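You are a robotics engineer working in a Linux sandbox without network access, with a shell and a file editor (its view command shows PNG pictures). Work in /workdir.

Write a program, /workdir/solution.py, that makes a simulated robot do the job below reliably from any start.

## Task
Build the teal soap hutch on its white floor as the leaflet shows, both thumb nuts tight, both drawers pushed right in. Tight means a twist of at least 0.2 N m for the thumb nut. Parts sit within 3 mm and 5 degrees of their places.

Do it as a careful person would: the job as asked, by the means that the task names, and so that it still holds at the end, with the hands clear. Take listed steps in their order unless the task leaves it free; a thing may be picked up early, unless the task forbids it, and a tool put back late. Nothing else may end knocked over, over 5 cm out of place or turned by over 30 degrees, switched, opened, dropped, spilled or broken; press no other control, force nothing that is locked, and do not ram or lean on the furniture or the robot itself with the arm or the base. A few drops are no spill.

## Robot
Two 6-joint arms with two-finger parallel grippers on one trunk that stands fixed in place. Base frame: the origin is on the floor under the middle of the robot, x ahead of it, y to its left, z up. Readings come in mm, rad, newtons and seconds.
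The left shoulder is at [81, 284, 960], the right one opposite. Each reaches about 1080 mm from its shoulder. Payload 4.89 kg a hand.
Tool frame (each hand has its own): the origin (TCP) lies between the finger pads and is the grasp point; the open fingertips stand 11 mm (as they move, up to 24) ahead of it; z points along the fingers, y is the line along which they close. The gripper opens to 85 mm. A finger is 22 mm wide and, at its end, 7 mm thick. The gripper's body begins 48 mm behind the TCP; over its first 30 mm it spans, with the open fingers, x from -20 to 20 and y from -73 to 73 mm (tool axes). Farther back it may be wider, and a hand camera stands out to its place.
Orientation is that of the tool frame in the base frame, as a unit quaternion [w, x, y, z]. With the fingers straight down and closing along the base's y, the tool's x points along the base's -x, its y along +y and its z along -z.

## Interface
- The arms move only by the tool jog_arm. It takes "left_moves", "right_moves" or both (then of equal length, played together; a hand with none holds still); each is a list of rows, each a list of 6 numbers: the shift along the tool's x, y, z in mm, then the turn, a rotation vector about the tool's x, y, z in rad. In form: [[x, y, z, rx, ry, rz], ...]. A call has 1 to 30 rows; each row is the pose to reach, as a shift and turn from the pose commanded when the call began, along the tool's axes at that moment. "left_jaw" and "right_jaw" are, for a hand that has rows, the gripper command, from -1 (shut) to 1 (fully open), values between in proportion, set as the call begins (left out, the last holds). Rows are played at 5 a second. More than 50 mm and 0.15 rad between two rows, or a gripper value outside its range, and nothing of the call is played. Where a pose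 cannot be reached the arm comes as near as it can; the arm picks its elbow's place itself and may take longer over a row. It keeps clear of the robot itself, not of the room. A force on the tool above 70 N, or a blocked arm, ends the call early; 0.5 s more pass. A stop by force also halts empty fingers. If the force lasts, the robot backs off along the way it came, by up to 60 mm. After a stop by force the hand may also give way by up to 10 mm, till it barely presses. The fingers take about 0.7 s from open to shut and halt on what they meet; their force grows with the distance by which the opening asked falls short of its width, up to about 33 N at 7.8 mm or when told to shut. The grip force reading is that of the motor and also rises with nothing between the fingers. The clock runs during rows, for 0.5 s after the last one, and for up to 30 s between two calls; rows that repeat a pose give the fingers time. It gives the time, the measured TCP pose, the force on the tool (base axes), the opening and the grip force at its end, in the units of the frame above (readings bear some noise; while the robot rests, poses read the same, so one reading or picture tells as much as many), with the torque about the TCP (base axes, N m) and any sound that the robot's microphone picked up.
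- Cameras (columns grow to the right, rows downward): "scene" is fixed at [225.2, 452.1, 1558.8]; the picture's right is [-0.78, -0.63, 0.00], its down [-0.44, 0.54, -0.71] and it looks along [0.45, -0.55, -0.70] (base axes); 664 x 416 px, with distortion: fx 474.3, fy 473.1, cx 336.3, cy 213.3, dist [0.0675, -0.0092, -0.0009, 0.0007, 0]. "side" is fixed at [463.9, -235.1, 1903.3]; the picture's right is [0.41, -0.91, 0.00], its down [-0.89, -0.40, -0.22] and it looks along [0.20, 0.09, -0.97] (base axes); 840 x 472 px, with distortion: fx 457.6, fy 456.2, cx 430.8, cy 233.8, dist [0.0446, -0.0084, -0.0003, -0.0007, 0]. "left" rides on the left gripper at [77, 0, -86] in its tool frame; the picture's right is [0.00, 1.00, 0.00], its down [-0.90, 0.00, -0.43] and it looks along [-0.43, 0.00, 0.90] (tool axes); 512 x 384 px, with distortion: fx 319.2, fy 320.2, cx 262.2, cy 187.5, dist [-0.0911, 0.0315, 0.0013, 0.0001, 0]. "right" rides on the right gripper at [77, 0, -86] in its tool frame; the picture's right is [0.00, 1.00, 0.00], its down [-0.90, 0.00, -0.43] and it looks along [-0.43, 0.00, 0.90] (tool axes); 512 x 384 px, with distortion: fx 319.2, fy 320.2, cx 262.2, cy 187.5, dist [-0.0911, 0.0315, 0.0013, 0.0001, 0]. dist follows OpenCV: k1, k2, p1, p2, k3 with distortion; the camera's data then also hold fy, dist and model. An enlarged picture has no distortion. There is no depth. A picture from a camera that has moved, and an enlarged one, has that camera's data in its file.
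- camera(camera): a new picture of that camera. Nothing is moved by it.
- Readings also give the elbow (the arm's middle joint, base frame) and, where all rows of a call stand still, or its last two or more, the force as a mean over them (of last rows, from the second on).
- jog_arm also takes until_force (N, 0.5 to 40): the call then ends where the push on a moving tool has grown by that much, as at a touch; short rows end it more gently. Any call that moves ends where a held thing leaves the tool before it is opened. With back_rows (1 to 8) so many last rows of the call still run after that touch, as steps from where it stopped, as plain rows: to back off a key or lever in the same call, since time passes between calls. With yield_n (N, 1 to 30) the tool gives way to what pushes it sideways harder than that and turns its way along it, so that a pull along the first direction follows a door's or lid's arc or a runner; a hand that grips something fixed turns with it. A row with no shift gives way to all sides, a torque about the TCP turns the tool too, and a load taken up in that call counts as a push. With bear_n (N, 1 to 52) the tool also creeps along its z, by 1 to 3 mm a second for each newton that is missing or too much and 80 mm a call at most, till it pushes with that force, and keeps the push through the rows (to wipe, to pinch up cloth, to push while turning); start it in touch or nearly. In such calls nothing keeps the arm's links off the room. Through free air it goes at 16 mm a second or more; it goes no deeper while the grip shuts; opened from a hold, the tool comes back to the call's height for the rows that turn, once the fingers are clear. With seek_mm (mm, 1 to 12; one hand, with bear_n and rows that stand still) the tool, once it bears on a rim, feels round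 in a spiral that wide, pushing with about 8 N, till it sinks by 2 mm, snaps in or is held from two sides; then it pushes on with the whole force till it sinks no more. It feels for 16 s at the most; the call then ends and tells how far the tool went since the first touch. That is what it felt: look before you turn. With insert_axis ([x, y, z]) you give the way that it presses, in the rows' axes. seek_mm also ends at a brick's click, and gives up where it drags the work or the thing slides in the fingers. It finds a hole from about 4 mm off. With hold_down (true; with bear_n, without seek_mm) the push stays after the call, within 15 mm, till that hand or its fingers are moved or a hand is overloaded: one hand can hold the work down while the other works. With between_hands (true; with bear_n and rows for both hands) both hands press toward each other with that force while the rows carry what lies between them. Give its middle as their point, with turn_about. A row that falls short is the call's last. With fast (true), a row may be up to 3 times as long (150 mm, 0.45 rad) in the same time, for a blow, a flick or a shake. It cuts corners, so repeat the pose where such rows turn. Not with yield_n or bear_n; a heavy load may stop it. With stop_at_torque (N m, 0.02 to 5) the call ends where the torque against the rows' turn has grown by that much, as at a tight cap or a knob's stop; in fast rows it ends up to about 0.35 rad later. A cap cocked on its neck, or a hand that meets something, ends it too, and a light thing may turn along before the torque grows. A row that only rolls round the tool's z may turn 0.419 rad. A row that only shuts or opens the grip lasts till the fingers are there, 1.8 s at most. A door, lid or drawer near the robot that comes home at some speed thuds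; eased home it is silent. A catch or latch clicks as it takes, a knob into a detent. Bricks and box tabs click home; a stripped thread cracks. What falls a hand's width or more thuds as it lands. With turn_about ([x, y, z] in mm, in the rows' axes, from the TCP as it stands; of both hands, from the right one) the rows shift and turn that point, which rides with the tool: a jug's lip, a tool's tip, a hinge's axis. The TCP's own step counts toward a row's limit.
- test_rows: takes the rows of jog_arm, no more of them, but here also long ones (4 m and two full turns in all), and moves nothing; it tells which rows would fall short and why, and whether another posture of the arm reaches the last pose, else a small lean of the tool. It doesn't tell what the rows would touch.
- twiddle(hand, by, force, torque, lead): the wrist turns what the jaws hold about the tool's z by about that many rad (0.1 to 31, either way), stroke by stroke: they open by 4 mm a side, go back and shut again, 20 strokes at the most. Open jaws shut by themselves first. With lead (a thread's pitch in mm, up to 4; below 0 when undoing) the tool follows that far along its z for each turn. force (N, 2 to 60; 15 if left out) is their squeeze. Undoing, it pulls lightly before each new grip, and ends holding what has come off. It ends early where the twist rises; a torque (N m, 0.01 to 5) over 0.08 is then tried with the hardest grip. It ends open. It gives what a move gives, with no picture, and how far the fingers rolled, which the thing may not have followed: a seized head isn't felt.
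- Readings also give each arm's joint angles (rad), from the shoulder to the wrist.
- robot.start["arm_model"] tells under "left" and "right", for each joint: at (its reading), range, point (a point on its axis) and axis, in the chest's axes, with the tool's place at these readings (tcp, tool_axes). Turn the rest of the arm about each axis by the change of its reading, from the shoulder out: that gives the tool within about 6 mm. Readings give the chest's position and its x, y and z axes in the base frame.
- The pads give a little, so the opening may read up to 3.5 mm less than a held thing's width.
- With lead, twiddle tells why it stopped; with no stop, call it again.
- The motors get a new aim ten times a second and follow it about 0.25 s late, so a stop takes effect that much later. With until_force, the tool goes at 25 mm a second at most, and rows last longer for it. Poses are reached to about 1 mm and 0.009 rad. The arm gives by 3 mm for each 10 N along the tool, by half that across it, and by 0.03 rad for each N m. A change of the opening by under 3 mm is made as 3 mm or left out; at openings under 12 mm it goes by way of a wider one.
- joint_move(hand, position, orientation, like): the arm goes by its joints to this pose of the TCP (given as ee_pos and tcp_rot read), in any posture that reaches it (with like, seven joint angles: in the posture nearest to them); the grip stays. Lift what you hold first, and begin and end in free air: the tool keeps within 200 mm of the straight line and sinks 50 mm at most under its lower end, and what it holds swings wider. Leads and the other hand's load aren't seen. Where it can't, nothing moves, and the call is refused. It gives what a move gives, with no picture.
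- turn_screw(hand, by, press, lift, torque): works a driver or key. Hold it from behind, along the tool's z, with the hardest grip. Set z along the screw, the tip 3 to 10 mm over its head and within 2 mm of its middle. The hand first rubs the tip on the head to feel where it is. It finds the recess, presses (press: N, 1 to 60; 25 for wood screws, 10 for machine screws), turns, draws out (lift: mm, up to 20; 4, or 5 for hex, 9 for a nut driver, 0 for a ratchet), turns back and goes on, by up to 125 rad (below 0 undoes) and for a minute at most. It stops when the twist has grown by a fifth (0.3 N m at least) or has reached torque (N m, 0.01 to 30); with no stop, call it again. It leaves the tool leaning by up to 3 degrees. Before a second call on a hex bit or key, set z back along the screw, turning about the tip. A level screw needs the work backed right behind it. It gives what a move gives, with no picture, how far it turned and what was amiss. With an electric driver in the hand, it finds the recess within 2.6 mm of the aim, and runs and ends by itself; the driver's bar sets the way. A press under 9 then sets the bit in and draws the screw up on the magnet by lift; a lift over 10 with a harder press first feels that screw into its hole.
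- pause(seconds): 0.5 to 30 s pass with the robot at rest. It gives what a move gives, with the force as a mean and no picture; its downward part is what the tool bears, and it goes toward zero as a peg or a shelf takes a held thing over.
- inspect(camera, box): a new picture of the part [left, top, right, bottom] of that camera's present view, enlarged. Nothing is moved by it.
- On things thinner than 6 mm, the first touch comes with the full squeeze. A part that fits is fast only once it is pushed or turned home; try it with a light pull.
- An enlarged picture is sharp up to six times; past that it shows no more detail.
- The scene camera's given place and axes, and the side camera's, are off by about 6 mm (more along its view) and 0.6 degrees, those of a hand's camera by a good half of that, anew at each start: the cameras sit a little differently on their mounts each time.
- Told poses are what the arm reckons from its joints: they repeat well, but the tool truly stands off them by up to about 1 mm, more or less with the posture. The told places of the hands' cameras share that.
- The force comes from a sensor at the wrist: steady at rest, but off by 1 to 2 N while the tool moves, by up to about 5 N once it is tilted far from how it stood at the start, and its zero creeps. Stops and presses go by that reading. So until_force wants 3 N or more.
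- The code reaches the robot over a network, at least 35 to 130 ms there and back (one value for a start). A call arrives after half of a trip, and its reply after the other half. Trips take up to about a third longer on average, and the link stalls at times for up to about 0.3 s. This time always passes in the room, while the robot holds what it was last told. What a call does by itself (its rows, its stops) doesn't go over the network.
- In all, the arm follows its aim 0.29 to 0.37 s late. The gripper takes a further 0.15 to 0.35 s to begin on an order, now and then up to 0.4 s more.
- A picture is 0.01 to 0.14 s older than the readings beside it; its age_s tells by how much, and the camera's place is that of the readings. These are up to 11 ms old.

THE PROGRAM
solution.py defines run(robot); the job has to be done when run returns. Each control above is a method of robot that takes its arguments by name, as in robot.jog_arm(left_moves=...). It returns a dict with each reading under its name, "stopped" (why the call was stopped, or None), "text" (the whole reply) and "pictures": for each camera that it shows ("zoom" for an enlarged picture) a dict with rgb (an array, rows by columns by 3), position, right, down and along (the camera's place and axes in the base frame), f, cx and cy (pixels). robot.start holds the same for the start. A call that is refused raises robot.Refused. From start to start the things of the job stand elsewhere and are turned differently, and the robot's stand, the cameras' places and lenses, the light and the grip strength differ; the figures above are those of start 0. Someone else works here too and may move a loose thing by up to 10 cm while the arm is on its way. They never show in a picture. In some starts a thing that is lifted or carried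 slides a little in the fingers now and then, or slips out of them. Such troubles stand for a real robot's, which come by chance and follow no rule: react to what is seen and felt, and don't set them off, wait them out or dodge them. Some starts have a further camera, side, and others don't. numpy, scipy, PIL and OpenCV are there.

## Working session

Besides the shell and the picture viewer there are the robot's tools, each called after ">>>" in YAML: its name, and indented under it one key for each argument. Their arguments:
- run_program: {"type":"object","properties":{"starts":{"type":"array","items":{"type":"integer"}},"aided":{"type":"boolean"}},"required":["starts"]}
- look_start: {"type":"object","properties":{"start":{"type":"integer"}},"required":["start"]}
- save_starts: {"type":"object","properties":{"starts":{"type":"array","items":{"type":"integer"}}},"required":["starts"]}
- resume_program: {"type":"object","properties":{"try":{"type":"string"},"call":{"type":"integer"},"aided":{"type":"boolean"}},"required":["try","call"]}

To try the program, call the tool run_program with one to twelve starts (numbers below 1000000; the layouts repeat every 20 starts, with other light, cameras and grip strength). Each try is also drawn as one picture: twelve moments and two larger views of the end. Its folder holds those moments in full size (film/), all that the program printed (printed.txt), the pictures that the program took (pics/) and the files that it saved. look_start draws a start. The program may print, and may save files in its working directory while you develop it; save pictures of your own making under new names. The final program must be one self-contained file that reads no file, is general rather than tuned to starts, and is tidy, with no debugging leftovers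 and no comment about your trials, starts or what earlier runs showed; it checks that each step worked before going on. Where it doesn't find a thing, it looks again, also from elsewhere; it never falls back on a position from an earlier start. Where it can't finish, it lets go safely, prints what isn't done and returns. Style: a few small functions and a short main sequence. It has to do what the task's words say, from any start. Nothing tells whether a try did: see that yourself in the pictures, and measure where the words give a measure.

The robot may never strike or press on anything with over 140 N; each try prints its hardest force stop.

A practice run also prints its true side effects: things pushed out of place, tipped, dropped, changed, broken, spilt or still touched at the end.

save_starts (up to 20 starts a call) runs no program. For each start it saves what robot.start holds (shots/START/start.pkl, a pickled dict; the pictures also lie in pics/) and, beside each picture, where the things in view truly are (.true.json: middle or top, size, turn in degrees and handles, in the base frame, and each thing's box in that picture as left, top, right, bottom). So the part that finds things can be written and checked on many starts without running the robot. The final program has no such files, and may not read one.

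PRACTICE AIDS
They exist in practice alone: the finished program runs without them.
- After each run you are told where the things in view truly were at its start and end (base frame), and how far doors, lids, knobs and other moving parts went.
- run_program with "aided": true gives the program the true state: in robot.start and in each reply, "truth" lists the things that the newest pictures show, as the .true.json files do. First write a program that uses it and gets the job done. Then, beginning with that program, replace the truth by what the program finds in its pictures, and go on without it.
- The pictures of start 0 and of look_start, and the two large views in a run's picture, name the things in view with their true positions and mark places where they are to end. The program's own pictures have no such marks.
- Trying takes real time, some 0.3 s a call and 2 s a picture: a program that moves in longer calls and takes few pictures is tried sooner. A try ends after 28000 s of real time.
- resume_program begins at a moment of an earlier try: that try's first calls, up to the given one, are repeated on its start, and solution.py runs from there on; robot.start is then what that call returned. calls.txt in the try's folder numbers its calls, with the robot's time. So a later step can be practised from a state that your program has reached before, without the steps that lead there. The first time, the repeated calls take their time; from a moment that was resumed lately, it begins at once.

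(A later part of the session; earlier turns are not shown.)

```bash
cd /workdir; cat src/b_see.py src/b2_search.py src/e_find.py
```

```text
# ---------------------------------------------------------------- fitting shapes to pictures

LAB = {"bench": (42, 10, 16), "white": (72, 1, 4), "teal": (55, -30, -3), "wood": (50, 14, 30),
       "pale": (62, 10, 28), "brass": (55, 3, 48), "bronze": (28, 8, 28), "steel": (42, 0, 2), "dark": (12, 2, 3)}
BEVEL = 0.6  # the radius to which the parts' edges are rounded


class Picture:
    """An undistorted picture; its pose has the columns right, down, along and position."""

    def __init__(self, data, mount):
        self.f, self.centre = data["f"], np.array([data["cx"], data["cy"]])
        self.pose = shift(*data["position"])
        axes = np.array([data["right"], data["down"], data["along"]]).T
        self.pose[:3, :3] = Rotation.from_matrix(axes).as_matrix()
        self.pose = self.pose @ mount
        rgb = cv2.GaussianBlur(data["rgb"].astype(np.float32) / 255, (0, 0), 0.7)
        self.lab = cv2.cvtColor(rgb, cv2.COLOR_RGB2Lab)
        self.size = np.array(self.lab.shape[1::-1])
        self.hands = []

    def project(self, points):
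        """Pixels and depths of points of the base frame."""
        local = placed(inv(self.pose), points)
        return local[..., :2] / np.maximum(local[..., 2:], 1) * self.f + self.centre, local[..., 2]


def render(picture, things):
    """The nearness (one over depth), look and colour that each pixel ought to have."""
    near = np.zeros(picture.size[::-1], np.float32)
    index = np.zeros(near.shape, np.int32)
    looks, colours = [hash(("bench", 0, 0, 2))], [LAB["bench"]]
    for thing in things + picture.hands:
        view = inv(picture.pose) @ thing.pose
        for corners, normal, colour, rounded in thing.faces:
            local, facing = placed(view, corners), view[:3, :3] @ normal
            if facing @ local[0] >= 0 or local[:, 2].min() < 8:
                continue
            pixels = local[:, :2] / local[:, 2:] * picture.f + picture.centre
            low = np.maximum(pixels.min(0).astype(int), 0)
            high = np.minimum(pixels.max(0).astype(int) + 2, picture.size)
            if (high <= low).any():
                continue
            inside = np.zeros((high - low)[::-1], np.uint8)
            cv2.fillPoly(inside, [np.round((pixels - low) * 16).astype(np.int32)], 1, shift=4)
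            u, v = ((np.arange(low[k], high[k]) - picture.centre[k]) / picture.f for k in (0, 1))
            nearness = (facing[0] * u + facing[1] * v[:, None] + facing[2]) / (facing @ local[0])
            nearness = nearness.clip(1 / local[:, 2].max(), 1 / local[:, 2].min())
            window = np.s_[low[1]:high[1], low[0]:high[0]]
            front = (inside > 0) & (nearness > near[window])
            near[window][front], index[window][front] = nearness[front], len(looks)
            way = () if rounded else np.round(2 * thing.pose[:3, :3] @ normal).astype(int).tolist()
            looks.append(hash((colour, *way)))
            colours.append(LAB[colour])
    return cv2.erode(near, np.ones((3, 3))), np.array(looks)[index], np.array(colours, np.float32)[index]


def outline(picture, thing, rendering):
    """Points on the edges of a thing that the picture ought to show.

    Gives the points, their pixels, the direction across the edge, the colour step to expect
    in that direction, and whether the edge stands apart from others.
    """
    a, b = placed(thing.pose, thing.edges[:, 0]), placed(thing.pose, thing.edges[:, 1])
    normals = thing.edges[:, 2:] @ thing.pose[:3, :3].T
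    front = np.einsum("eki,ei->ek", normals, picture.pose[:3, 3] - a) > 0
    sharp = (normals[:, 0] * normals[:, 1]).sum(1) < 0.8
    corner = normals.sum(1)
    rim = unit(np.cross(b - a, a - picture.pose[:3, 3]))
    rim = np.where(front.all(1)[:, None], unit(corner), rim * np.sign((rim * corner).sum(1))[:, None])
    a, b = (end + BEVEL * sharp[:, None] * (rim - corner) for end in (a, b))
    (from_pixel, from_depth), (to_pixel, to_depth) = picture.project(a), picture.project(b)
    shown = ((front.sum(1) == 1) | (front.all(1) & sharp)) & (np.minimum(from_depth, to_depth) > 20)
    counts = np.ceil(np.linalg.norm(to_pixel - from_pixel, axis=1) / 4).clip(1, 300).astype(int) * shown
    edge = np.repeat(np.arange(len(a)), counts)
    along = (np.arange(len(edge)) - (np.cumsum(counts) - counts)[edge] + 0.5) / counts[edge]
    points = a[edge] + along[:, None] * (b - a)[edge]
    pixels, depth = picture.project(points)
    across = unit(to_pixel - from_pixel)[edge, ::-1] * [1, -1]
    near, look, colour = rendering

    def beside(image, offset):
        u, v = np.round(pixels + offset * across).clip(0, picture.size - 1).astype(int).T
        return image[v, u]

    keep = ((pixels > 5) & (pixels < picture.size - 6)).all(1) & (beside(near, 0) * (depth - 2) < 1)
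    keep &= beside(look, -1.6) != beside(look, 1.6)
    alone = (beside(look, -4) == beside(look, -1.6)) & (beside(look, 4) == beside(look, 1.6))
    step = beside(colour, 1.6) - beside(colour, -1.6)
    return points[keep], pixels[keep], across[keep], step[keep], alone[keep]


def contrast(picture, pixels, across, step, reach):
    """How strong an edge of the expected sense is at each pixel from -reach to reach across."""
    line = pixels[:, None] + np.arange(-reach - 1, reach + 2)[:, None] * across[:, None]
    aside = 1.2 * across[:, None, ::-1] * [1, -1]
    lab = sum(cv2.remap(picture.lab, (line + k * aside).astype(np.float32), None, cv2.INTER_LINEAR,
                        borderMode=cv2.BORDER_REPLICATE) for k in (-1, 0, 1)) / 3
    slope = (lab[:, 2:] - lab[:, :-2]) / 2
    sense = np.einsum("npi,ni->np", unit(slope), unit(step * [0.5, 1, 1]))
    return np.linalg.norm(slope, axis=2) * np.where(step.any(1)[:, None], (1 + 2 * sense).clip(0, 1), 1)


def leverage(picture, points, across, pose):
    """How far each point moves across its edge, in pixels, for a small step of pose."""
    local = placed(inv(picture.pose), points)
    inward = -(across * local[:, :2]).sum(1) / local[:, 2]
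    pull = np.c_[across, inward] * picture.f / local[:, 2:] @ picture.pose[:3, :3].T @ pose[:3, :3]
    return np.c_[pull, np.cross(placed(inv(pose), points), pull)]


def best_step(strength, rows, spread, expected):
    """The step, within about its spread, that lays the most points on edges."""
    if len(rows) < 10:
        return np.zeros(6)
    strength = cv2.GaussianBlur((strength / (strength + 3)).astype(np.float32), (7, 1), 1.2)
    strength[:, [0, -1]] = strength.mean()
    reach, random = strength.shape[1] // 2, np.random.default_rng(0)
    best, some = np.zeros((1, 6)), np.arange(len(rows))[::len(rows) // 400 + 1]
    for scale in (1.0, 0.4, 0.2, 0.1):
        steps = np.r_[best, best[random.integers(len(best), size=2000)] + random.normal(size=(2000, 6)) * spread * scale]
        at = np.round(steps @ rows[some].T + expected[some] + reach).astype(int).clip(0, 2 * reach)
        score = strength[some, at].mean(1) - 0.003 * ((steps / spread) ** 2).sum(1)
        best = steps[np.argsort(-score)[:20]]
    return best[0]


def nearest_peaks(strength, expected, width):
    """For each point the offset of the edge near the expected one, and how much it counts."""
    before, here, after = strength[:, :-2], strength[:, 1:-1], strength[:, 2:]
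    offset = np.arange(here.shape[1]) - here.shape[1] // 2
    offset = offset + (0.5 * (before - after) / np.minimum(before + after - 2 * here, -1e-6)).clip(-1, 1)
    peak = (here >= before) & (here > after)
    weight = peak * here ** 2 / (here ** 2 + 2) * np.exp(-0.5 * ((offset - expected[:, None]) / width) ** 2)
    pick = np.arange(len(weight)), weight.argmax(1)
    return offset[pick], weight[pick]


def edge_samples(pictures, scene, things, movers, reach):
    """For each point on the things' outlines: how the movers and the mount shift it, the contrast
    across it, how far to trust it, and the numbers of its thing and its picture."""
    samples = []
    for picture in pictures:
        rendering = render(picture, things + [thing for thing in scene if thing not in things])
        for k, thing in enumerate(things):
            points, pixels, across, step, alone = outline(picture, thing, rendering)
            if len(points):
                rows = np.zeros((len(points), len(movers) + 1, 6))
                rows[:, -1] = rows[:, movers.index(picture)] = -leverage(picture, points, across, picture.pose)
                if thing in movers:
                    rows[:, k] = leverage(picture, points, across, thing.pose)
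                samples.append((rows.reshape(len(points), -1), contrast(picture, pixels, across, step, reach),
                                np.where(alone, 0.3, 0.04), np.full(len(points), k), np.full(len(points), movers.index(picture))))
    return [np.concatenate(column) for column in zip(*samples)]


def fit(pictures, scene, spreads, anchors=(), wobble=(1e-3, 1e-6), mount=(1e-3, 1e-6)):
    """Moves things, each by about its spread at most, till their edges lie on those in the pictures.

    Anchors are things that stay. Each picture may be off by wobble (mm, rad), and all of them
    together by mount. Gives the share of its edges that each thing was found to have, and the
    correction of the mount.
    """
    things, movers = [*spreads, *anchors], [*spreads, *pictures]
    spread = np.concatenate([*spreads.values(), *[np.repeat(wobble, 3)] * len(pictures), np.repeat(mount, 3)])
    moved = np.zeros(len(spread))
    for reach, widths in ((30, (3, 2, 1.5)), (8, (2.5, 1.5, 1, 1)), (4, (1.2, 1, 0.8, 0.8))):
        samples = edge_samples(pictures, scene, things, movers, reach)
        if not samples:
            return dict.fromkeys(things, 0.0), SAME
        rows, strength, trust, owner, source = samples
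        expected = np.zeros(len(rows))
        for k in reversed(range(len(movers) if reach > 10 else 0)):
            block, mine = np.s_[6 * k:6 * k + 6], (owner == k) & (k < len(spreads))
            mine |= (source == k) & ((owner >= len(spreads)) | (mount[0] > 1))
            room = spread[block] + spread[-6:] * (k >= len(spreads))
            expected += rows[:, block] @ best_step(strength[mine], rows[mine, block], room, expected[mine])
        for width in widths:
            offset, weight = nearest_peaks(strength, expected, width)
            weighted = rows.T * (weight * trust)
            step = np.linalg.solve(weighted @ rows + np.diag(spread ** -2.0), weighted @ offset - moved / spread ** 2)
            expected = rows @ step
        moved += step
        for k, mover in enumerate(movers):
            mover.pose = mover.pose @ twist(step[6 * k:6 * k + 6] + step[-6:] * (mover in pictures))
    found = {thing: share(rows[owner == k, 6 * k:6 * k + 3], weight[owner == k] > 0.2) for k, thing in enumerate(things[:len(spreads)])}
    return found, twist(moved[-6:])


def share(pulls, found):
    """The share of edge points that were found; it is less if those that fix one direction are missing."""
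    ways, slack = unit(pulls), 6 * np.eye(3)
    worst = eigh(ways[found].T @ ways[found] + slack, ways.T @ ways + slack, eigvals_only=True)[0]
    plain = found.sum() / (len(found) + 5)
    return np.sqrt(plain * min(plain, worst))


def hue(lab):
    """Which of a few plain colours each pixel is nearest to, however brightly it is lit."""
    plain = np.array([LAB[colour] for colour in ("bench", "white", "teal", "brass")], float)
    return cdist(*(c[:, 1:] / (c[:, :1] + 16) for c in (lab, plain))).argmin(1)


def colour_share(pictures, thing, scene):
    """The share of a thing's pixels that have the colour they ought to."""
    others, right = [t for t in scene if t is not thing], []
    for picture in pictures:
        near, _, colour = render(picture, others + [thing])
        mine = near > render(picture, others)[0]
        right += list(hue(picture.lab[mine]) == hue(colour[mine]))
    return sum(right) / (len(right) + 5)


def likeness(pictures, thing, scene, spread, anchors=(), wobble=(1e-3, 1e-6)):
    """Fits a copy of the thing to the pictures; gives how well it fits, from 0 to 1, and its pose."""
    ghost, views = thing.at(thing.pose), [copy.copy(picture) for picture in pictures]
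    edges = fit(views, scene, {ghost: spread}, anchors, wobble)[0][ghost]
    return edges * (0.4 + 0.6 * colour_share(views, ghost, scene)), ghost.pose

# ---------------------------------------------------------------- searching the bench

CELL = 4.0
AREA_LOW, AREA_CELLS = np.array([440.0, -1020.0]), np.array([200, 430])


class Survey:
    """The colour slopes that several pictures agree on, in level planes over the bench."""

    def __init__(self, pictures):
        self.pictures, self.planes = pictures, {}
        self.sources = [np.dstack([cv2.GaussianBlur(p.lab, (0, 0), p.f / 330) * np.float32([0.5, 1, 1]),
                                   render(p, [])[0] == 0]).astype(np.float32) for p in pictures]

    def plane(self, height):
        level = round(height / 5)
        if level not in self.planes:
            xs, ys = np.meshgrid(*(AREA_LOW[k] + CELL * np.arange(AREA_CELLS[k]) for k in (0, 1)), indexing="ij")
            total, count = 0, 0
            for picture, source in zip(self.pictures, self.sources):
                pixels, _ = picture.project(np.dstack([xs, ys, np.full_like(xs, 5 * level)]))
                flat = cv2.remap(source, pixels.astype(np.float32), None, cv2.INTER_LINEAR)
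                seen = cv2.erode(flat[..., 3], np.ones((5, 5))) > 0.99
                slope = np.dstack(np.gradient(flat[..., :3], axis=(0, 1))).transpose(2, 0, 1)
                total, count = total + seen * slope / (np.linalg.norm(slope, axis=0) + 3), count + seen
            self.planes[level] = np.float32(total / (count + 0.3))
        return self.planes[level]

    def match(self, thing, pose):
        """For every cell of the bench, how well the thing would fit there, lying as in pose."""
        eye = shift(-300, 0, pose[2, 3] + 470) @ turn(Y, 147) @ turn(Z, -90)
        model = Picture(dict(f=400, cx=160, cy=160, rgb=np.zeros((320, 320, 3)), position=eye[:3, 3],
                             right=eye[:3, 0], down=eye[:3, 1], along=eye[:3, 2]), SAME)
        ghost = thing.at(pose)
        points, _, across, step, _ = outline(model, ghost, render(model, [ghost]))
        way = unit(leverage(model, points, across, SAME)[:, :2])
        weights = np.float32(way[:, :, None] * unit(step * [0.5, 1, 1])[:, None]).reshape(-1, 6)
        chosen = np.flatnonzero(step.any(1))
        chosen, inner = chosen[::len(chosen) // 90 + 1], AREA_CELLS - 90
        score = np.zeros(inner, np.float32)
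        for k in chosen:
            i, j = np.round(points[k, :2] / CELL).astype(int).clip(-45, 45) + 45
            score += np.einsum("c,cij->ij", weights[k], self.plane(points[k, 2])[:, i:i + inner[0], j:j + inner[1]])
        return score / max(len(chosen), 1)

    def guesses(self, thing, lies):
        """The likeliest poses of a thing, out of all places and the given ways to lie."""
        scores = np.array([self.match(thing, lie) for lie in lies])
        for _ in range(60):
            k, i, j = np.unravel_index(scores.argmax(), scores.shape)
            yield shift(*(AREA_LOW + CELL * (np.array([i, j]) + 45))) @ lies[k]
            alike = [np.linalg.norm(step_between(lies[k], lie)[3:]) < 0.6 for lie in lies]
            scores[alike, max(i - 5, 0):i + 6, max(j - 5, 0):j + 7] = -1


# ---------------------------------------------------------------- finding the parts

LYING = np.array([4, 4, 0.3, 1e-4, 1e-4, 0.04])
SEEN = 0.4  # the likeness from which a thing counts as seen


def overview(cell):
    """Pictures of the whole bench, by the arm that took them."""
    shots = {arm: [] for arm in cell.arms}
    for places in ((330, -260), (30, -560)):
        for arm, y in sorted(zip(cell.arms, places), key=lambda pair: -abs(pair[1])):
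            arm.travel(shift(613, y, BENCH + 420) @ fingers_down(0, 12), WIDE)
        for arm in cell.arms:
            shots[arm].append(arm.snap())
    return shots


def overlap(thing, other):
    """Whether two things would fill the same room."""
    inner = np.vstack([thing.dots, thing.boxes.mean(1)])
    return other.distance(placed(thing.pose, inner)).min() < -2.5


def candidates(cell, survey, thing, lies):
    """Poses at which the thing may lie, each with how well it fits there; the best come first."""
    others = cell.others(thing)
    ghosts = (ghost for ghost in map(thing.at, survey.guesses(thing, lies)) if not any(overlap(ghost, other) for other in others))
    found = [likeness(survey.pictures, ghost, others, LYING, wobble=(1.5, 0.004)) for ghost in itertools.islice(ghosts, 5)]
    return sorted(found, key=lambda option: -option[0])


def find(cell, survey, thing, lies):
    options = candidates(cell, survey, thing, lies)
    if not options or options[0][0] < SEEN:
        raise Trouble(f"the {thing.name} was not found")
    thing.pose = options[0][1]
    if thing not in cell.things:
        cell.things.append(thing)


def calibrate(cell, arm, pictures):
    """Finds how the camera sits on its hand, and with that more exactly where the things are."""
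    spreads = {thing: LYING / 3 for thing in cell.things}
    arm.mount = arm.mount @ fit(pictures, [], spreads, wobble=(0.3, 0.0007), mount=(3, 0.006))[1]


def look_round(arm, thing):
    """Pictures of a thing and what stands round it, from several sides."""
    pictures = []
    for yaw, pitch, distance in ((0, 25, 260), (70, 50, 340), (0, 55, 420), (-70, 50, 340)):
        arm.watch(placed(thing.pose, thing.corners), fingers_down(yaw, pitch)[:3, 2], distance)
        pictures.append(arm.snap())
    return pictures


def find_all(cell):
    """Finds the floor and all parts; gives the parts in the leaflet's order."""
    shots = overview(cell)
    find(cell, Survey(sum(shots.values(), [])), cell.floor, flat())
    for arm in cell.arms:
        calibrate(cell, arm, shots[arm])
    survey = Survey(sum(shots.values(), []))
    strip, cheeks = Thing("dowel strip", strip_shape(PEGS)), [cheek("right cheek", -1), cheek("left cheek", 1)]
    dowels, nuts, drawers = [dowel(hole) for hole in HOLES], [nut(-1), nut(1)], [drawer(1), drawer(-1)]
    back, board, bar, top = panel(), shelf(), rod(), roof()
    for part in (top, board, *drawers, back, *cheeks[::-1], bar, *nuts):
        find(cell, survey, part, part.lies)
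    find(cell, survey, strip, flat(span=180))
    cell.fences = fences(cell.floor, cheeks, bar)
    for arm, middle in zip(cell.arms, (cheeks[0], cell.floor)):
        arm.other.travel(arm.other.rest)
        shots[arm] += look_round(arm, middle)
        for _ in range(2):
            calibrate(cell, arm, shots[arm])
    cell.things[cell.things.index(strip)] = Thing(strip.name, strip_shape(()), strip.pose)
    deal_out(dowels, [strip.pose @ shift(0, y, 5) for y in PEGS])
    deal_out(nuts, [part.pose for part in nuts])
    deal_out(drawers, [part.pose for part in drawers])
    cell.things += dowels
    return settle(cell, [*dowels, *cheeks, back, board, bar, top, *nuts, *drawers])


def settle(cell, parts):
    points = np.vstack([thing.points()[:, :2] for thing in cell.things])
    cell.span = points.min(0) - 15, points.max(0)
    for part in parts:
        part.home = part.home._replace(pose=cell.floor.pose @ part.home.pose)
    return parts


def deal_out(parts, poses):
    """Parts that are alike keep their order from right to left."""
    for part, pose in zip(sorted(parts, key=lambda part: part.home.pose[1, 3]), sorted(poses, key=lambda pose: pose[1, 3])):
        part.pose = pose


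def fences(floor, cheeks, bar):
    """The leaflet behind the floor, and the racks."""
    return [Thing("leaflet", [box("white", (200, 400), both(1400), (0, 280))], floor.pose),
            Thing("rests", [box("wood", both(44), (82 * j, 102 * j), (-29, 4)) for j in (-1, 1)], bar.pose),
            *(Thing("comb", [box("wood", (-36, 66), (-26, 44), (-5, 33))], part.pose) for part in cheeks)]


def search(cell, part):
    """Looks the bench over for a part that is no longer where it was."""
    find(cell, Survey(sum(overview(cell).values(), [])), part, part.lies)
```

```bash
cd /workdir; cat src/c_arm.py src/d_plan.py
```

```text
# ---------------------------------------------------------------- the arms

UPPER_ARM, FOREARM, WRIST_OFFSET, WRIST_LINK, WRIST_TO_TCP = 425, 392, 134, 100, 242
WIDE = 85.0


@functools.lru_cache
def gripper(opening):
    return Thing("gripper", hand_shape(opening))


class Arm:
    """One arm with its gripper and camera.

    Its posture is told by six numbers: the bearing, radius and height of the wrist, seen from
    the shoulder, and the pitch, lean and roll of the tool.
    """

    def __init__(self, cell, name, side):
        self.cell, self.name, self.side = cell, name, side
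        self.shoulder = shift(*cell.reading["chest position"]) @ shift(60, 420 * side)
        self.lens = Picture(cell.reading["pictures"][name], SAME)
        self.camera, self.mount = inv(self.pose) @ self.lens.pose, SAME
        self.aim, self.load, self.grip = self.pose, None, None
        self.rest = shift(430, 470 * side, BENCH + 420) @ fingers_down(0, 10)

    def read(self, what):
        return np.array(self.cell.reading[f"{self.name}_{what}"], float)

    @property
    def pose(self):
        pose = shift(*self.read("ee_pos"))
        pose[:3, :3] = Rotation.from_quat(np.roll(self.read("tcp_rot"), -1)).as_matrix()
        return pose

    @property
    def opening(self):
        return float(self.read("opening").clip(0, WIDE))

    @property
    def other(self):
        return next(arm for arm in self.cell.arms if arm is not self)

    def posture(self, pose):
        x, y, z = placed(inv(self.shoulder) @ pose, -WRIST_TO_TCP * Z)
        radius = np.sqrt(max(x * x + y * y - WRIST_OFFSET ** 2, 1))
        bearing = np.degrees(np.arctan2(y, x) + self.side * np.arctan2(WRIST_OFFSET, radius))
        axes = turn(Z, -bearing) @ pose @ turn(Y, 180)
        angles = np.arctan2(axes[0, 2], axes[2, 2]), np.arcsin(-axes[1, 2].clip(-1, 1)), np.arctan2(axes[1, 0], axes[1, 1])
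        return np.r_[bearing, radius - WRIST_LINK * np.cos(angles[0]), z + WRIST_LINK * np.sin(angles[0]), np.degrees(angles)]

    def chain(self, posture):
        """The tool's pose in a posture, and balls (centre and radius) that fill out the arm."""
        bearing, radius, height, pitch, lean, roll = posture
        plane, across = self.shoulder @ turn(Z, bearing), -self.side * WRIST_OFFSET
        link = plane @ shift(radius, across, height) @ turn(Y, pitch)
        hand = link @ shift(WRIST_LINK) @ turn(X, lean) @ turn(Z, roll) @ turn(Y, 180) @ shift(z=WRIST_TO_TCP)
        span = np.hypot(radius, height)
        rise = np.arctan2(height, radius) + np.arccos(min((span ** 2 + UPPER_ARM ** 2 - FOREARM ** 2) / (2 * span * UPPER_ARM), 1))
        elbow, wrist = UPPER_ARM * np.array([np.cos(rise), 0, np.sin(rise)]), np.array([radius, 0, height])
        centres = np.vstack([placed(plane, np.linspace(0.4 * elbow, elbow, 5) + across * Y), placed(plane, np.linspace(elbow, wrist, 8)),
                             placed(plane, np.linspace(wrist - 0.15 * across * Y, wrist + 0.7 * across * Y, 4)),
                             placed(link, np.outer((-20, 25, 70), X)),
                             placed(hand, np.outer((-265, -220, -175, -130), Z))])
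        return hand, np.c_[centres, np.full(len(centres), 50)]

    def spare(self, pose):
        """About how many mm the arm has to spare in this pose; below 0 it is out of reach."""
        bearing, radius, height, pitch, lean, roll = self.posture(pose)
        return min(UPPER_ARM + FOREARM - np.hypot(radius, height), radius - 220, 6 * (173.5 - abs(roll)),
                   6 * (72 - abs(lean)), 6 * (70 - abs(pitch + 20)), 6 * (80 - abs(bearing)))

    def balls(self, pose):
        hand = [(0, 0, -10, 45), (0, 35, -70, 45), (0, -35, -70, 45), (70, 0, -98, 35)]
        return np.vstack([self.chain(self.posture(pose))[1], [(*placed(pose, ball[:3]), ball[3]) for ball in hand]])

    def gaps(self, pose, opening, things, load=None, balls=None):
        """The room that the arm and its load, at this pose, leave to the bench, to things and to balls."""
        dots = [placed(pose, gripper(round(opening)).dots)]
        dots += [load.at(pose @ inv(self.grip)).points()] if load else []
        body = np.vstack([np.insert(np.vstack(dots), 3, 0, axis=1), self.chain(self.posture(pose))[1]])
        low, high = body[:, :3] - body[:, 3:], body[:, :3] + body[:, 3:]
        gaps = [low[:, 2].min() - BENCH]
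        for thing in things:
            corners = placed(thing.pose, thing.corners)
            close = body[((low < corners.max(0) + 50) & (high > corners.min(0) - 50)).all(1)]
            if len(close):
                gaps.append((thing.distance(close[:, :3]) - close[:, 3]).min())
        if balls is not None:
            gaps.append((cdist(body[:, :3], balls[:, :3]) - body[:, 3:] - balls[:, 3]).min() - 65)
        return np.array(gaps)

    def call(self, control, **options):
        reading = self.cell.reading
        reading.update(getattr(self.cell.robot, control)(**options))
        for arm in self.cell.arms:
            if arm.load and arm.opening < 2:
                part, arm.load, self.aim = arm.load, None, self.pose
                raise Trouble(f"the {part.name} slipped out of the fingers")
            if arm.load:
                arm.load.pose = arm.pose @ inv(arm.grip)
        return reading["stopped"] or ("out of reach" if "out of reach" in reading["text"] else None)

    def play(self, poses, opening=None, **options):
        """Moves the tool through the poses, one a row; gives why it was stopped, if it was."""
        if opening is not None:
            options[f"{self.name}_jaw"] = float(np.clip(2 * opening / WIDE - 1, -1, 1))
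        for k in range(0, len(poses), 30):
            rows = [step_between(self.aim, pose).tolist() for pose in poses[k:k + 30]]
            stopped = self.call("jog_arm", **{f"{self.name}_moves": rows}, **options)
            self.aim = self.pose if stopped or "bear_n" in options else self.aim @ twist(rows[-1])
            if stopped:
                return stopped
        return None

    def slide(self, goal, stride=25.0, **options):
        """Moves the tool in a straight line, by stride a row."""
        step = step_between(self.aim, goal)
        count = int(max(np.linalg.norm(step[:3]), np.linalg.norm(step[3:]) * 300) / stride) + 1
        return self.play([self.aim @ twist(step * k / count) for k in range(1, count + 1)], **options)

    def sync(self):
        """In free air the tool stands near its aim; this keeps the aim as reckoned from drifting."""
        self.aim = self.aim @ twist(0.3 * step_between(self.aim, self.pose))

    def jaws(self, opening):
        self.play([self.aim] * 3, opening)

    def route(self, goal):
        """Rows that lead to the goal, over and in front of what is in the way, or None."""
        ends = np.array([self.posture(self.aim), self.posture(goal)])
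        things, balls = self.cell.obstacles(self.load), self.other.balls(self.other.pose)
        best, least = None, np.inf
        for up, back in sorted(itertools.product((0, 50, 110, 180, 260), (0, 90, 190)), key=sum):
            cost = (up + back) / 300
            if cost >= least:
                break
            vias = ends + [0, -back, up, 0, 0, 0]
            vias[:, 1] = np.minimum(vias[:, 1], np.sqrt(np.maximum((UPPER_ARM + FOREARM - 12) ** 2 - vias[:, 2] ** 2, 0)))
            poses = self.rows_through([ends[0], *vias, ends[1]] if cost else ends)
            for pose in poses[:-1]:
                gaps = self.gaps(pose, self.opening, things, self.load, balls)
                cost += np.exp(1.5 - gaps / (11 if self.load else 7)).sum() if gaps.min() > 2 else np.inf
                if cost >= least:
                    break
            else:
                best, least = poses, cost
        return best

    def rows_through(self, postures):
        poses = []
        for a, b in zip(postures, postures[1:]):
            marks = [self.chain(posture)[0] for posture in np.linspace(a, b, 9)]
            longest = max(max(np.array(apart(*pair)) / (36, 6.5)) for pair in zip(marks, marks[1:]))
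            poses += [self.chain(posture)[0] for posture in np.linspace(a, b, int(8 * longest) + 2)[1:]]
        return poses

    def travel(self, goal, opening=None):
        """Takes the tool through free air to the goal; the other arm makes room if it has to."""
        poses = self.route(goal)
        if poses is None and not self.other.load and apart(self.other.pose, self.other.rest)[0] > 20:
            self.other.travel(self.other.rest)
            poses = self.route(goal)
        if poses is None:
            raise Trouble(f"the {self.name} arm finds no free way")
        stopped = self.play(poses + [goal], opening)
        if stopped == "out of reach" and not self.other.load and apart(self.other.pose, self.other.rest)[0] > 20:
            self.other.travel(self.other.rest)
            return self.travel(goal, opening)
        if stopped or apart(self.pose, goal)[0] > 8:
            self.aim = self.pose
            raise Trouble(f"the {self.name} arm stopped on its way ({stopped})")
        self.sync()

    def snap(self, points=None):
        """A picture by this hand's camera, enlarged to show the points."""
        low, high = np.zeros(2), self.lens.size
        if points is not None:
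            self.lens.pose = self.pose @ self.camera
            pixels, depth = self.lens.project(points)
            pixels = pixels.clip(0, high)
            half = np.maximum(np.ptp(pixels, axis=0) / 2 + 10, high * np.clip(42 / depth.mean(), 1 / 12, 1))
            middle = (pixels.min(0) + pixels.max(0)) / 2
            low, high = np.maximum(middle - half, 0), np.minimum(middle + half, high)
        reply = self.cell.robot.inspect(camera=self.name, box=[int(v) for v in (*low, *high)])
        picture = Picture(reply["pictures"]["zoom"], self.mount)
        picture.hands = [gripper(round(arm.opening)).at(arm.pose) for arm in self.cell.arms]
        return picture

    def eye_pose(self, target, yaw, pitch, distance):
        """The tool's pose from which the camera sees the target a little off the fingers."""
        sight = self.camera @ turn(X, 5)
        pose = fingers_down(yaw, pitch - np.degrees(np.arccos(sight[2, 2])))
        return shift(*(target - placed(pose @ sight, distance * Z))) @ pose

    def watch(self, points, way, distance=420.0, keep_off=()):
        """Takes the camera to where it has a free view of the points, from about the given way."""
        target, options = points.mean(0), []
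        balls = np.vstack([self.other.balls(pose) for pose in (self.other.pose, *keep_off)])
        for yaw, pitch, far in itertools.product(range(-135, 136, 15), (15, 30, 42, 54, 66), (1, 1.3, 1.7, 2.2)):
            pose = self.eye_pose(target, yaw, pitch, far * distance)
            if self.spare(pose) > 25:
                eye = (pose @ self.camera)[:3, 3]
                rays = np.linspace(points, eye, 20)[2:]
                hidden = (cdist(rays.reshape(-1, 3), balls[:, :3]) < balls[:, 3]).any(1).reshape(len(rays), -1)
                for thing in self.cell.things:
                    hidden |= (thing.distance(rays.reshape(-1, 3)) < 0).reshape(hidden.shape)
                cost = 1 - unit(target - eye) @ unit(way) + 0.3 * far + hidden.any(0).mean()
                options.append((cost + apart(self.pose, pose)[0] / 4000, len(options), pose))
        for _, _, pose in sorted(options):
            if self.gaps(pose, WIDE, self.cell.obstacles(), balls=balls).min() > 25 and self.route(pose):
                return self.travel(pose, WIDE)
        raise Trouble(f"the {self.name} camera finds no view")


class Cell:
    """The robot, the things that it has seen, and fences round what else it must keep clear of."""

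    def __init__(self, robot):
        self.robot, self.reading = robot, dict(robot.start)
        self.arms = [Arm(self, "left", 1), Arm(self, "right", -1)]
        self.floor = Thing("floor", floor_shape())
        self.things, self.hutch, self.span = [], [self.floor], None
        self.fences = [Thing("not yet seen", [box("bench", (550, 1200), both(2000), (0, 200))], shift(z=BENCH))]

    def others(self, but):
        return [thing for thing in self.things if thing is not but]

    def obstacles(self, but=None):
        return self.others(but) + self.fences


# ---------------------------------------------------------------- choosing a hand and a grip

STAND_OFF = 70.0
READY = shift(-15, 0, 28)  # leaves room for a part that has slid down in the fingers
Plan = collections.namedtuple("Plan", "cost arm grip take goal way")


def wider(grip):
    return min(grip.width + 14, WIDE)


def strain(arm, poses, near, opening, things):
    """What it costs to go through poses at the edge of the reach, and through near close to things."""
    spare = np.array([arm.spare(pose) for pose in poses])
    if spare.min() < 4:
        return np.inf
    gaps = np.concatenate([arm.gaps(pose, opening, things) for pose in near])
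    return np.exp(2 - spare / 14).sum() + np.exp(0.5 - gaps / 4).sum() if gaps.min() > 0.5 else np.inf


def best_take(cell, arm, part, grip):
    """The least strain of taking the part, and the turn that leaves it alike to do it with."""
    options = []
    for alike in part.alike:
        pose = part.pose @ alike @ grip.pose
        near = [pose, pose @ shift(z=-30), pose @ shift(z=-STAND_OFF)]
        options.append((strain(arm, near + [shift(z=part.rise) @ pose], near, wider(grip), cell.obstacles()), alike))
    return min(options, key=lambda option: option[0])


def best_way(cell, arm, part, grip, goal):
    """The easiest way to the goal for a part in this grip, in the base frame."""
    options = []
    for alike, way in itertools.product(part.alike, goal.ways(grip)):
        held, after = ([goal.pose @ pose @ alike for pose in poses] for poses in way[1:])
        near = [pose @ grip.pose for pose in held + after]
        near.append(near[-1] @ shift(z=-40))
        cost = way.cost + strain(arm, near + [READY @ near[0]], near, wider(grip), cell.obstacles(part))
        options.append(Way(cost, held, after))
    return min(options, key=lambda way: way.cost)


def choose(cell, part, goal, most=np.inf):
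    """The easiest plan to take a part from where it lies to the goal, or None."""
    best = Plan(most, None, None, None, None, None)
    for grip, arm in itertools.product(sorted(part.grips, key=lambda grip: grip.cost), cell.arms):
        cost, take = best_take(cell, arm, part, grip) if grip.cost < best.cost else (np.inf, None)
        if grip.cost + cost < best.cost:
            way = best_way(cell, arm, part, grip, goal)
            best = min(best, Plan(grip.cost + cost + way.cost, arm, grip, take, goal, way), key=lambda plan: plan.cost)
    return best if best.arm else None


@contextlib.contextmanager
def imagined(poses):
    """Thinks of things as lying elsewhere for a while."""
    real = {thing: thing.pose for thing in poses}
    for thing, pose in poses.items():
        thing.pose = pose
    yield
    for thing, pose in real.items():
        thing.pose = pose


def spots(cell, part):
    """Free places on the bench for a part, those near it and square to the hutch first."""
    options = []
    for x, y, angle in itertools.product(range(-200, 201, 10), range(-300, 301, 10), (0, 15, -15, 45, -45, 90, -90)):
        pose = shift(part.pose[0, 3] + x, part.pose[1, 3] + y, BENCH) @ turn(Z, angle)
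        points = part.at(pose).points()
        if (cell.span[0] < points[:, :2]).all() and (points[:, :2] < cell.span[1]).all():
            options.append((np.hypot(x + 35, y) + (abs(angle) + apart(part.pose, pose)[1]) / 2, len(options), pose, points))
    for _, _, pose, points in sorted(options):
        if all(thing.distance(points).min() > 7 for thing in cell.obstacles(part)):
            yield Goal(pose, (), from_above(15), set_down)


def detour(cell, part, built=()):
    """A plan to lay the part at a place from which it can be built in, once these others are."""
    for spot in itertools.islice(spots(cell, part), 40):
        with imagined({part: spot.pose, **{other: other.home.pose for other in built}}):
            onward = choose(cell, part, part.home, 40)
        plan = onward and choose(cell, part, spot, 12)
        if plan:
            return plan
    raise Trouble(f"no hand gets at the {part.name}")
```

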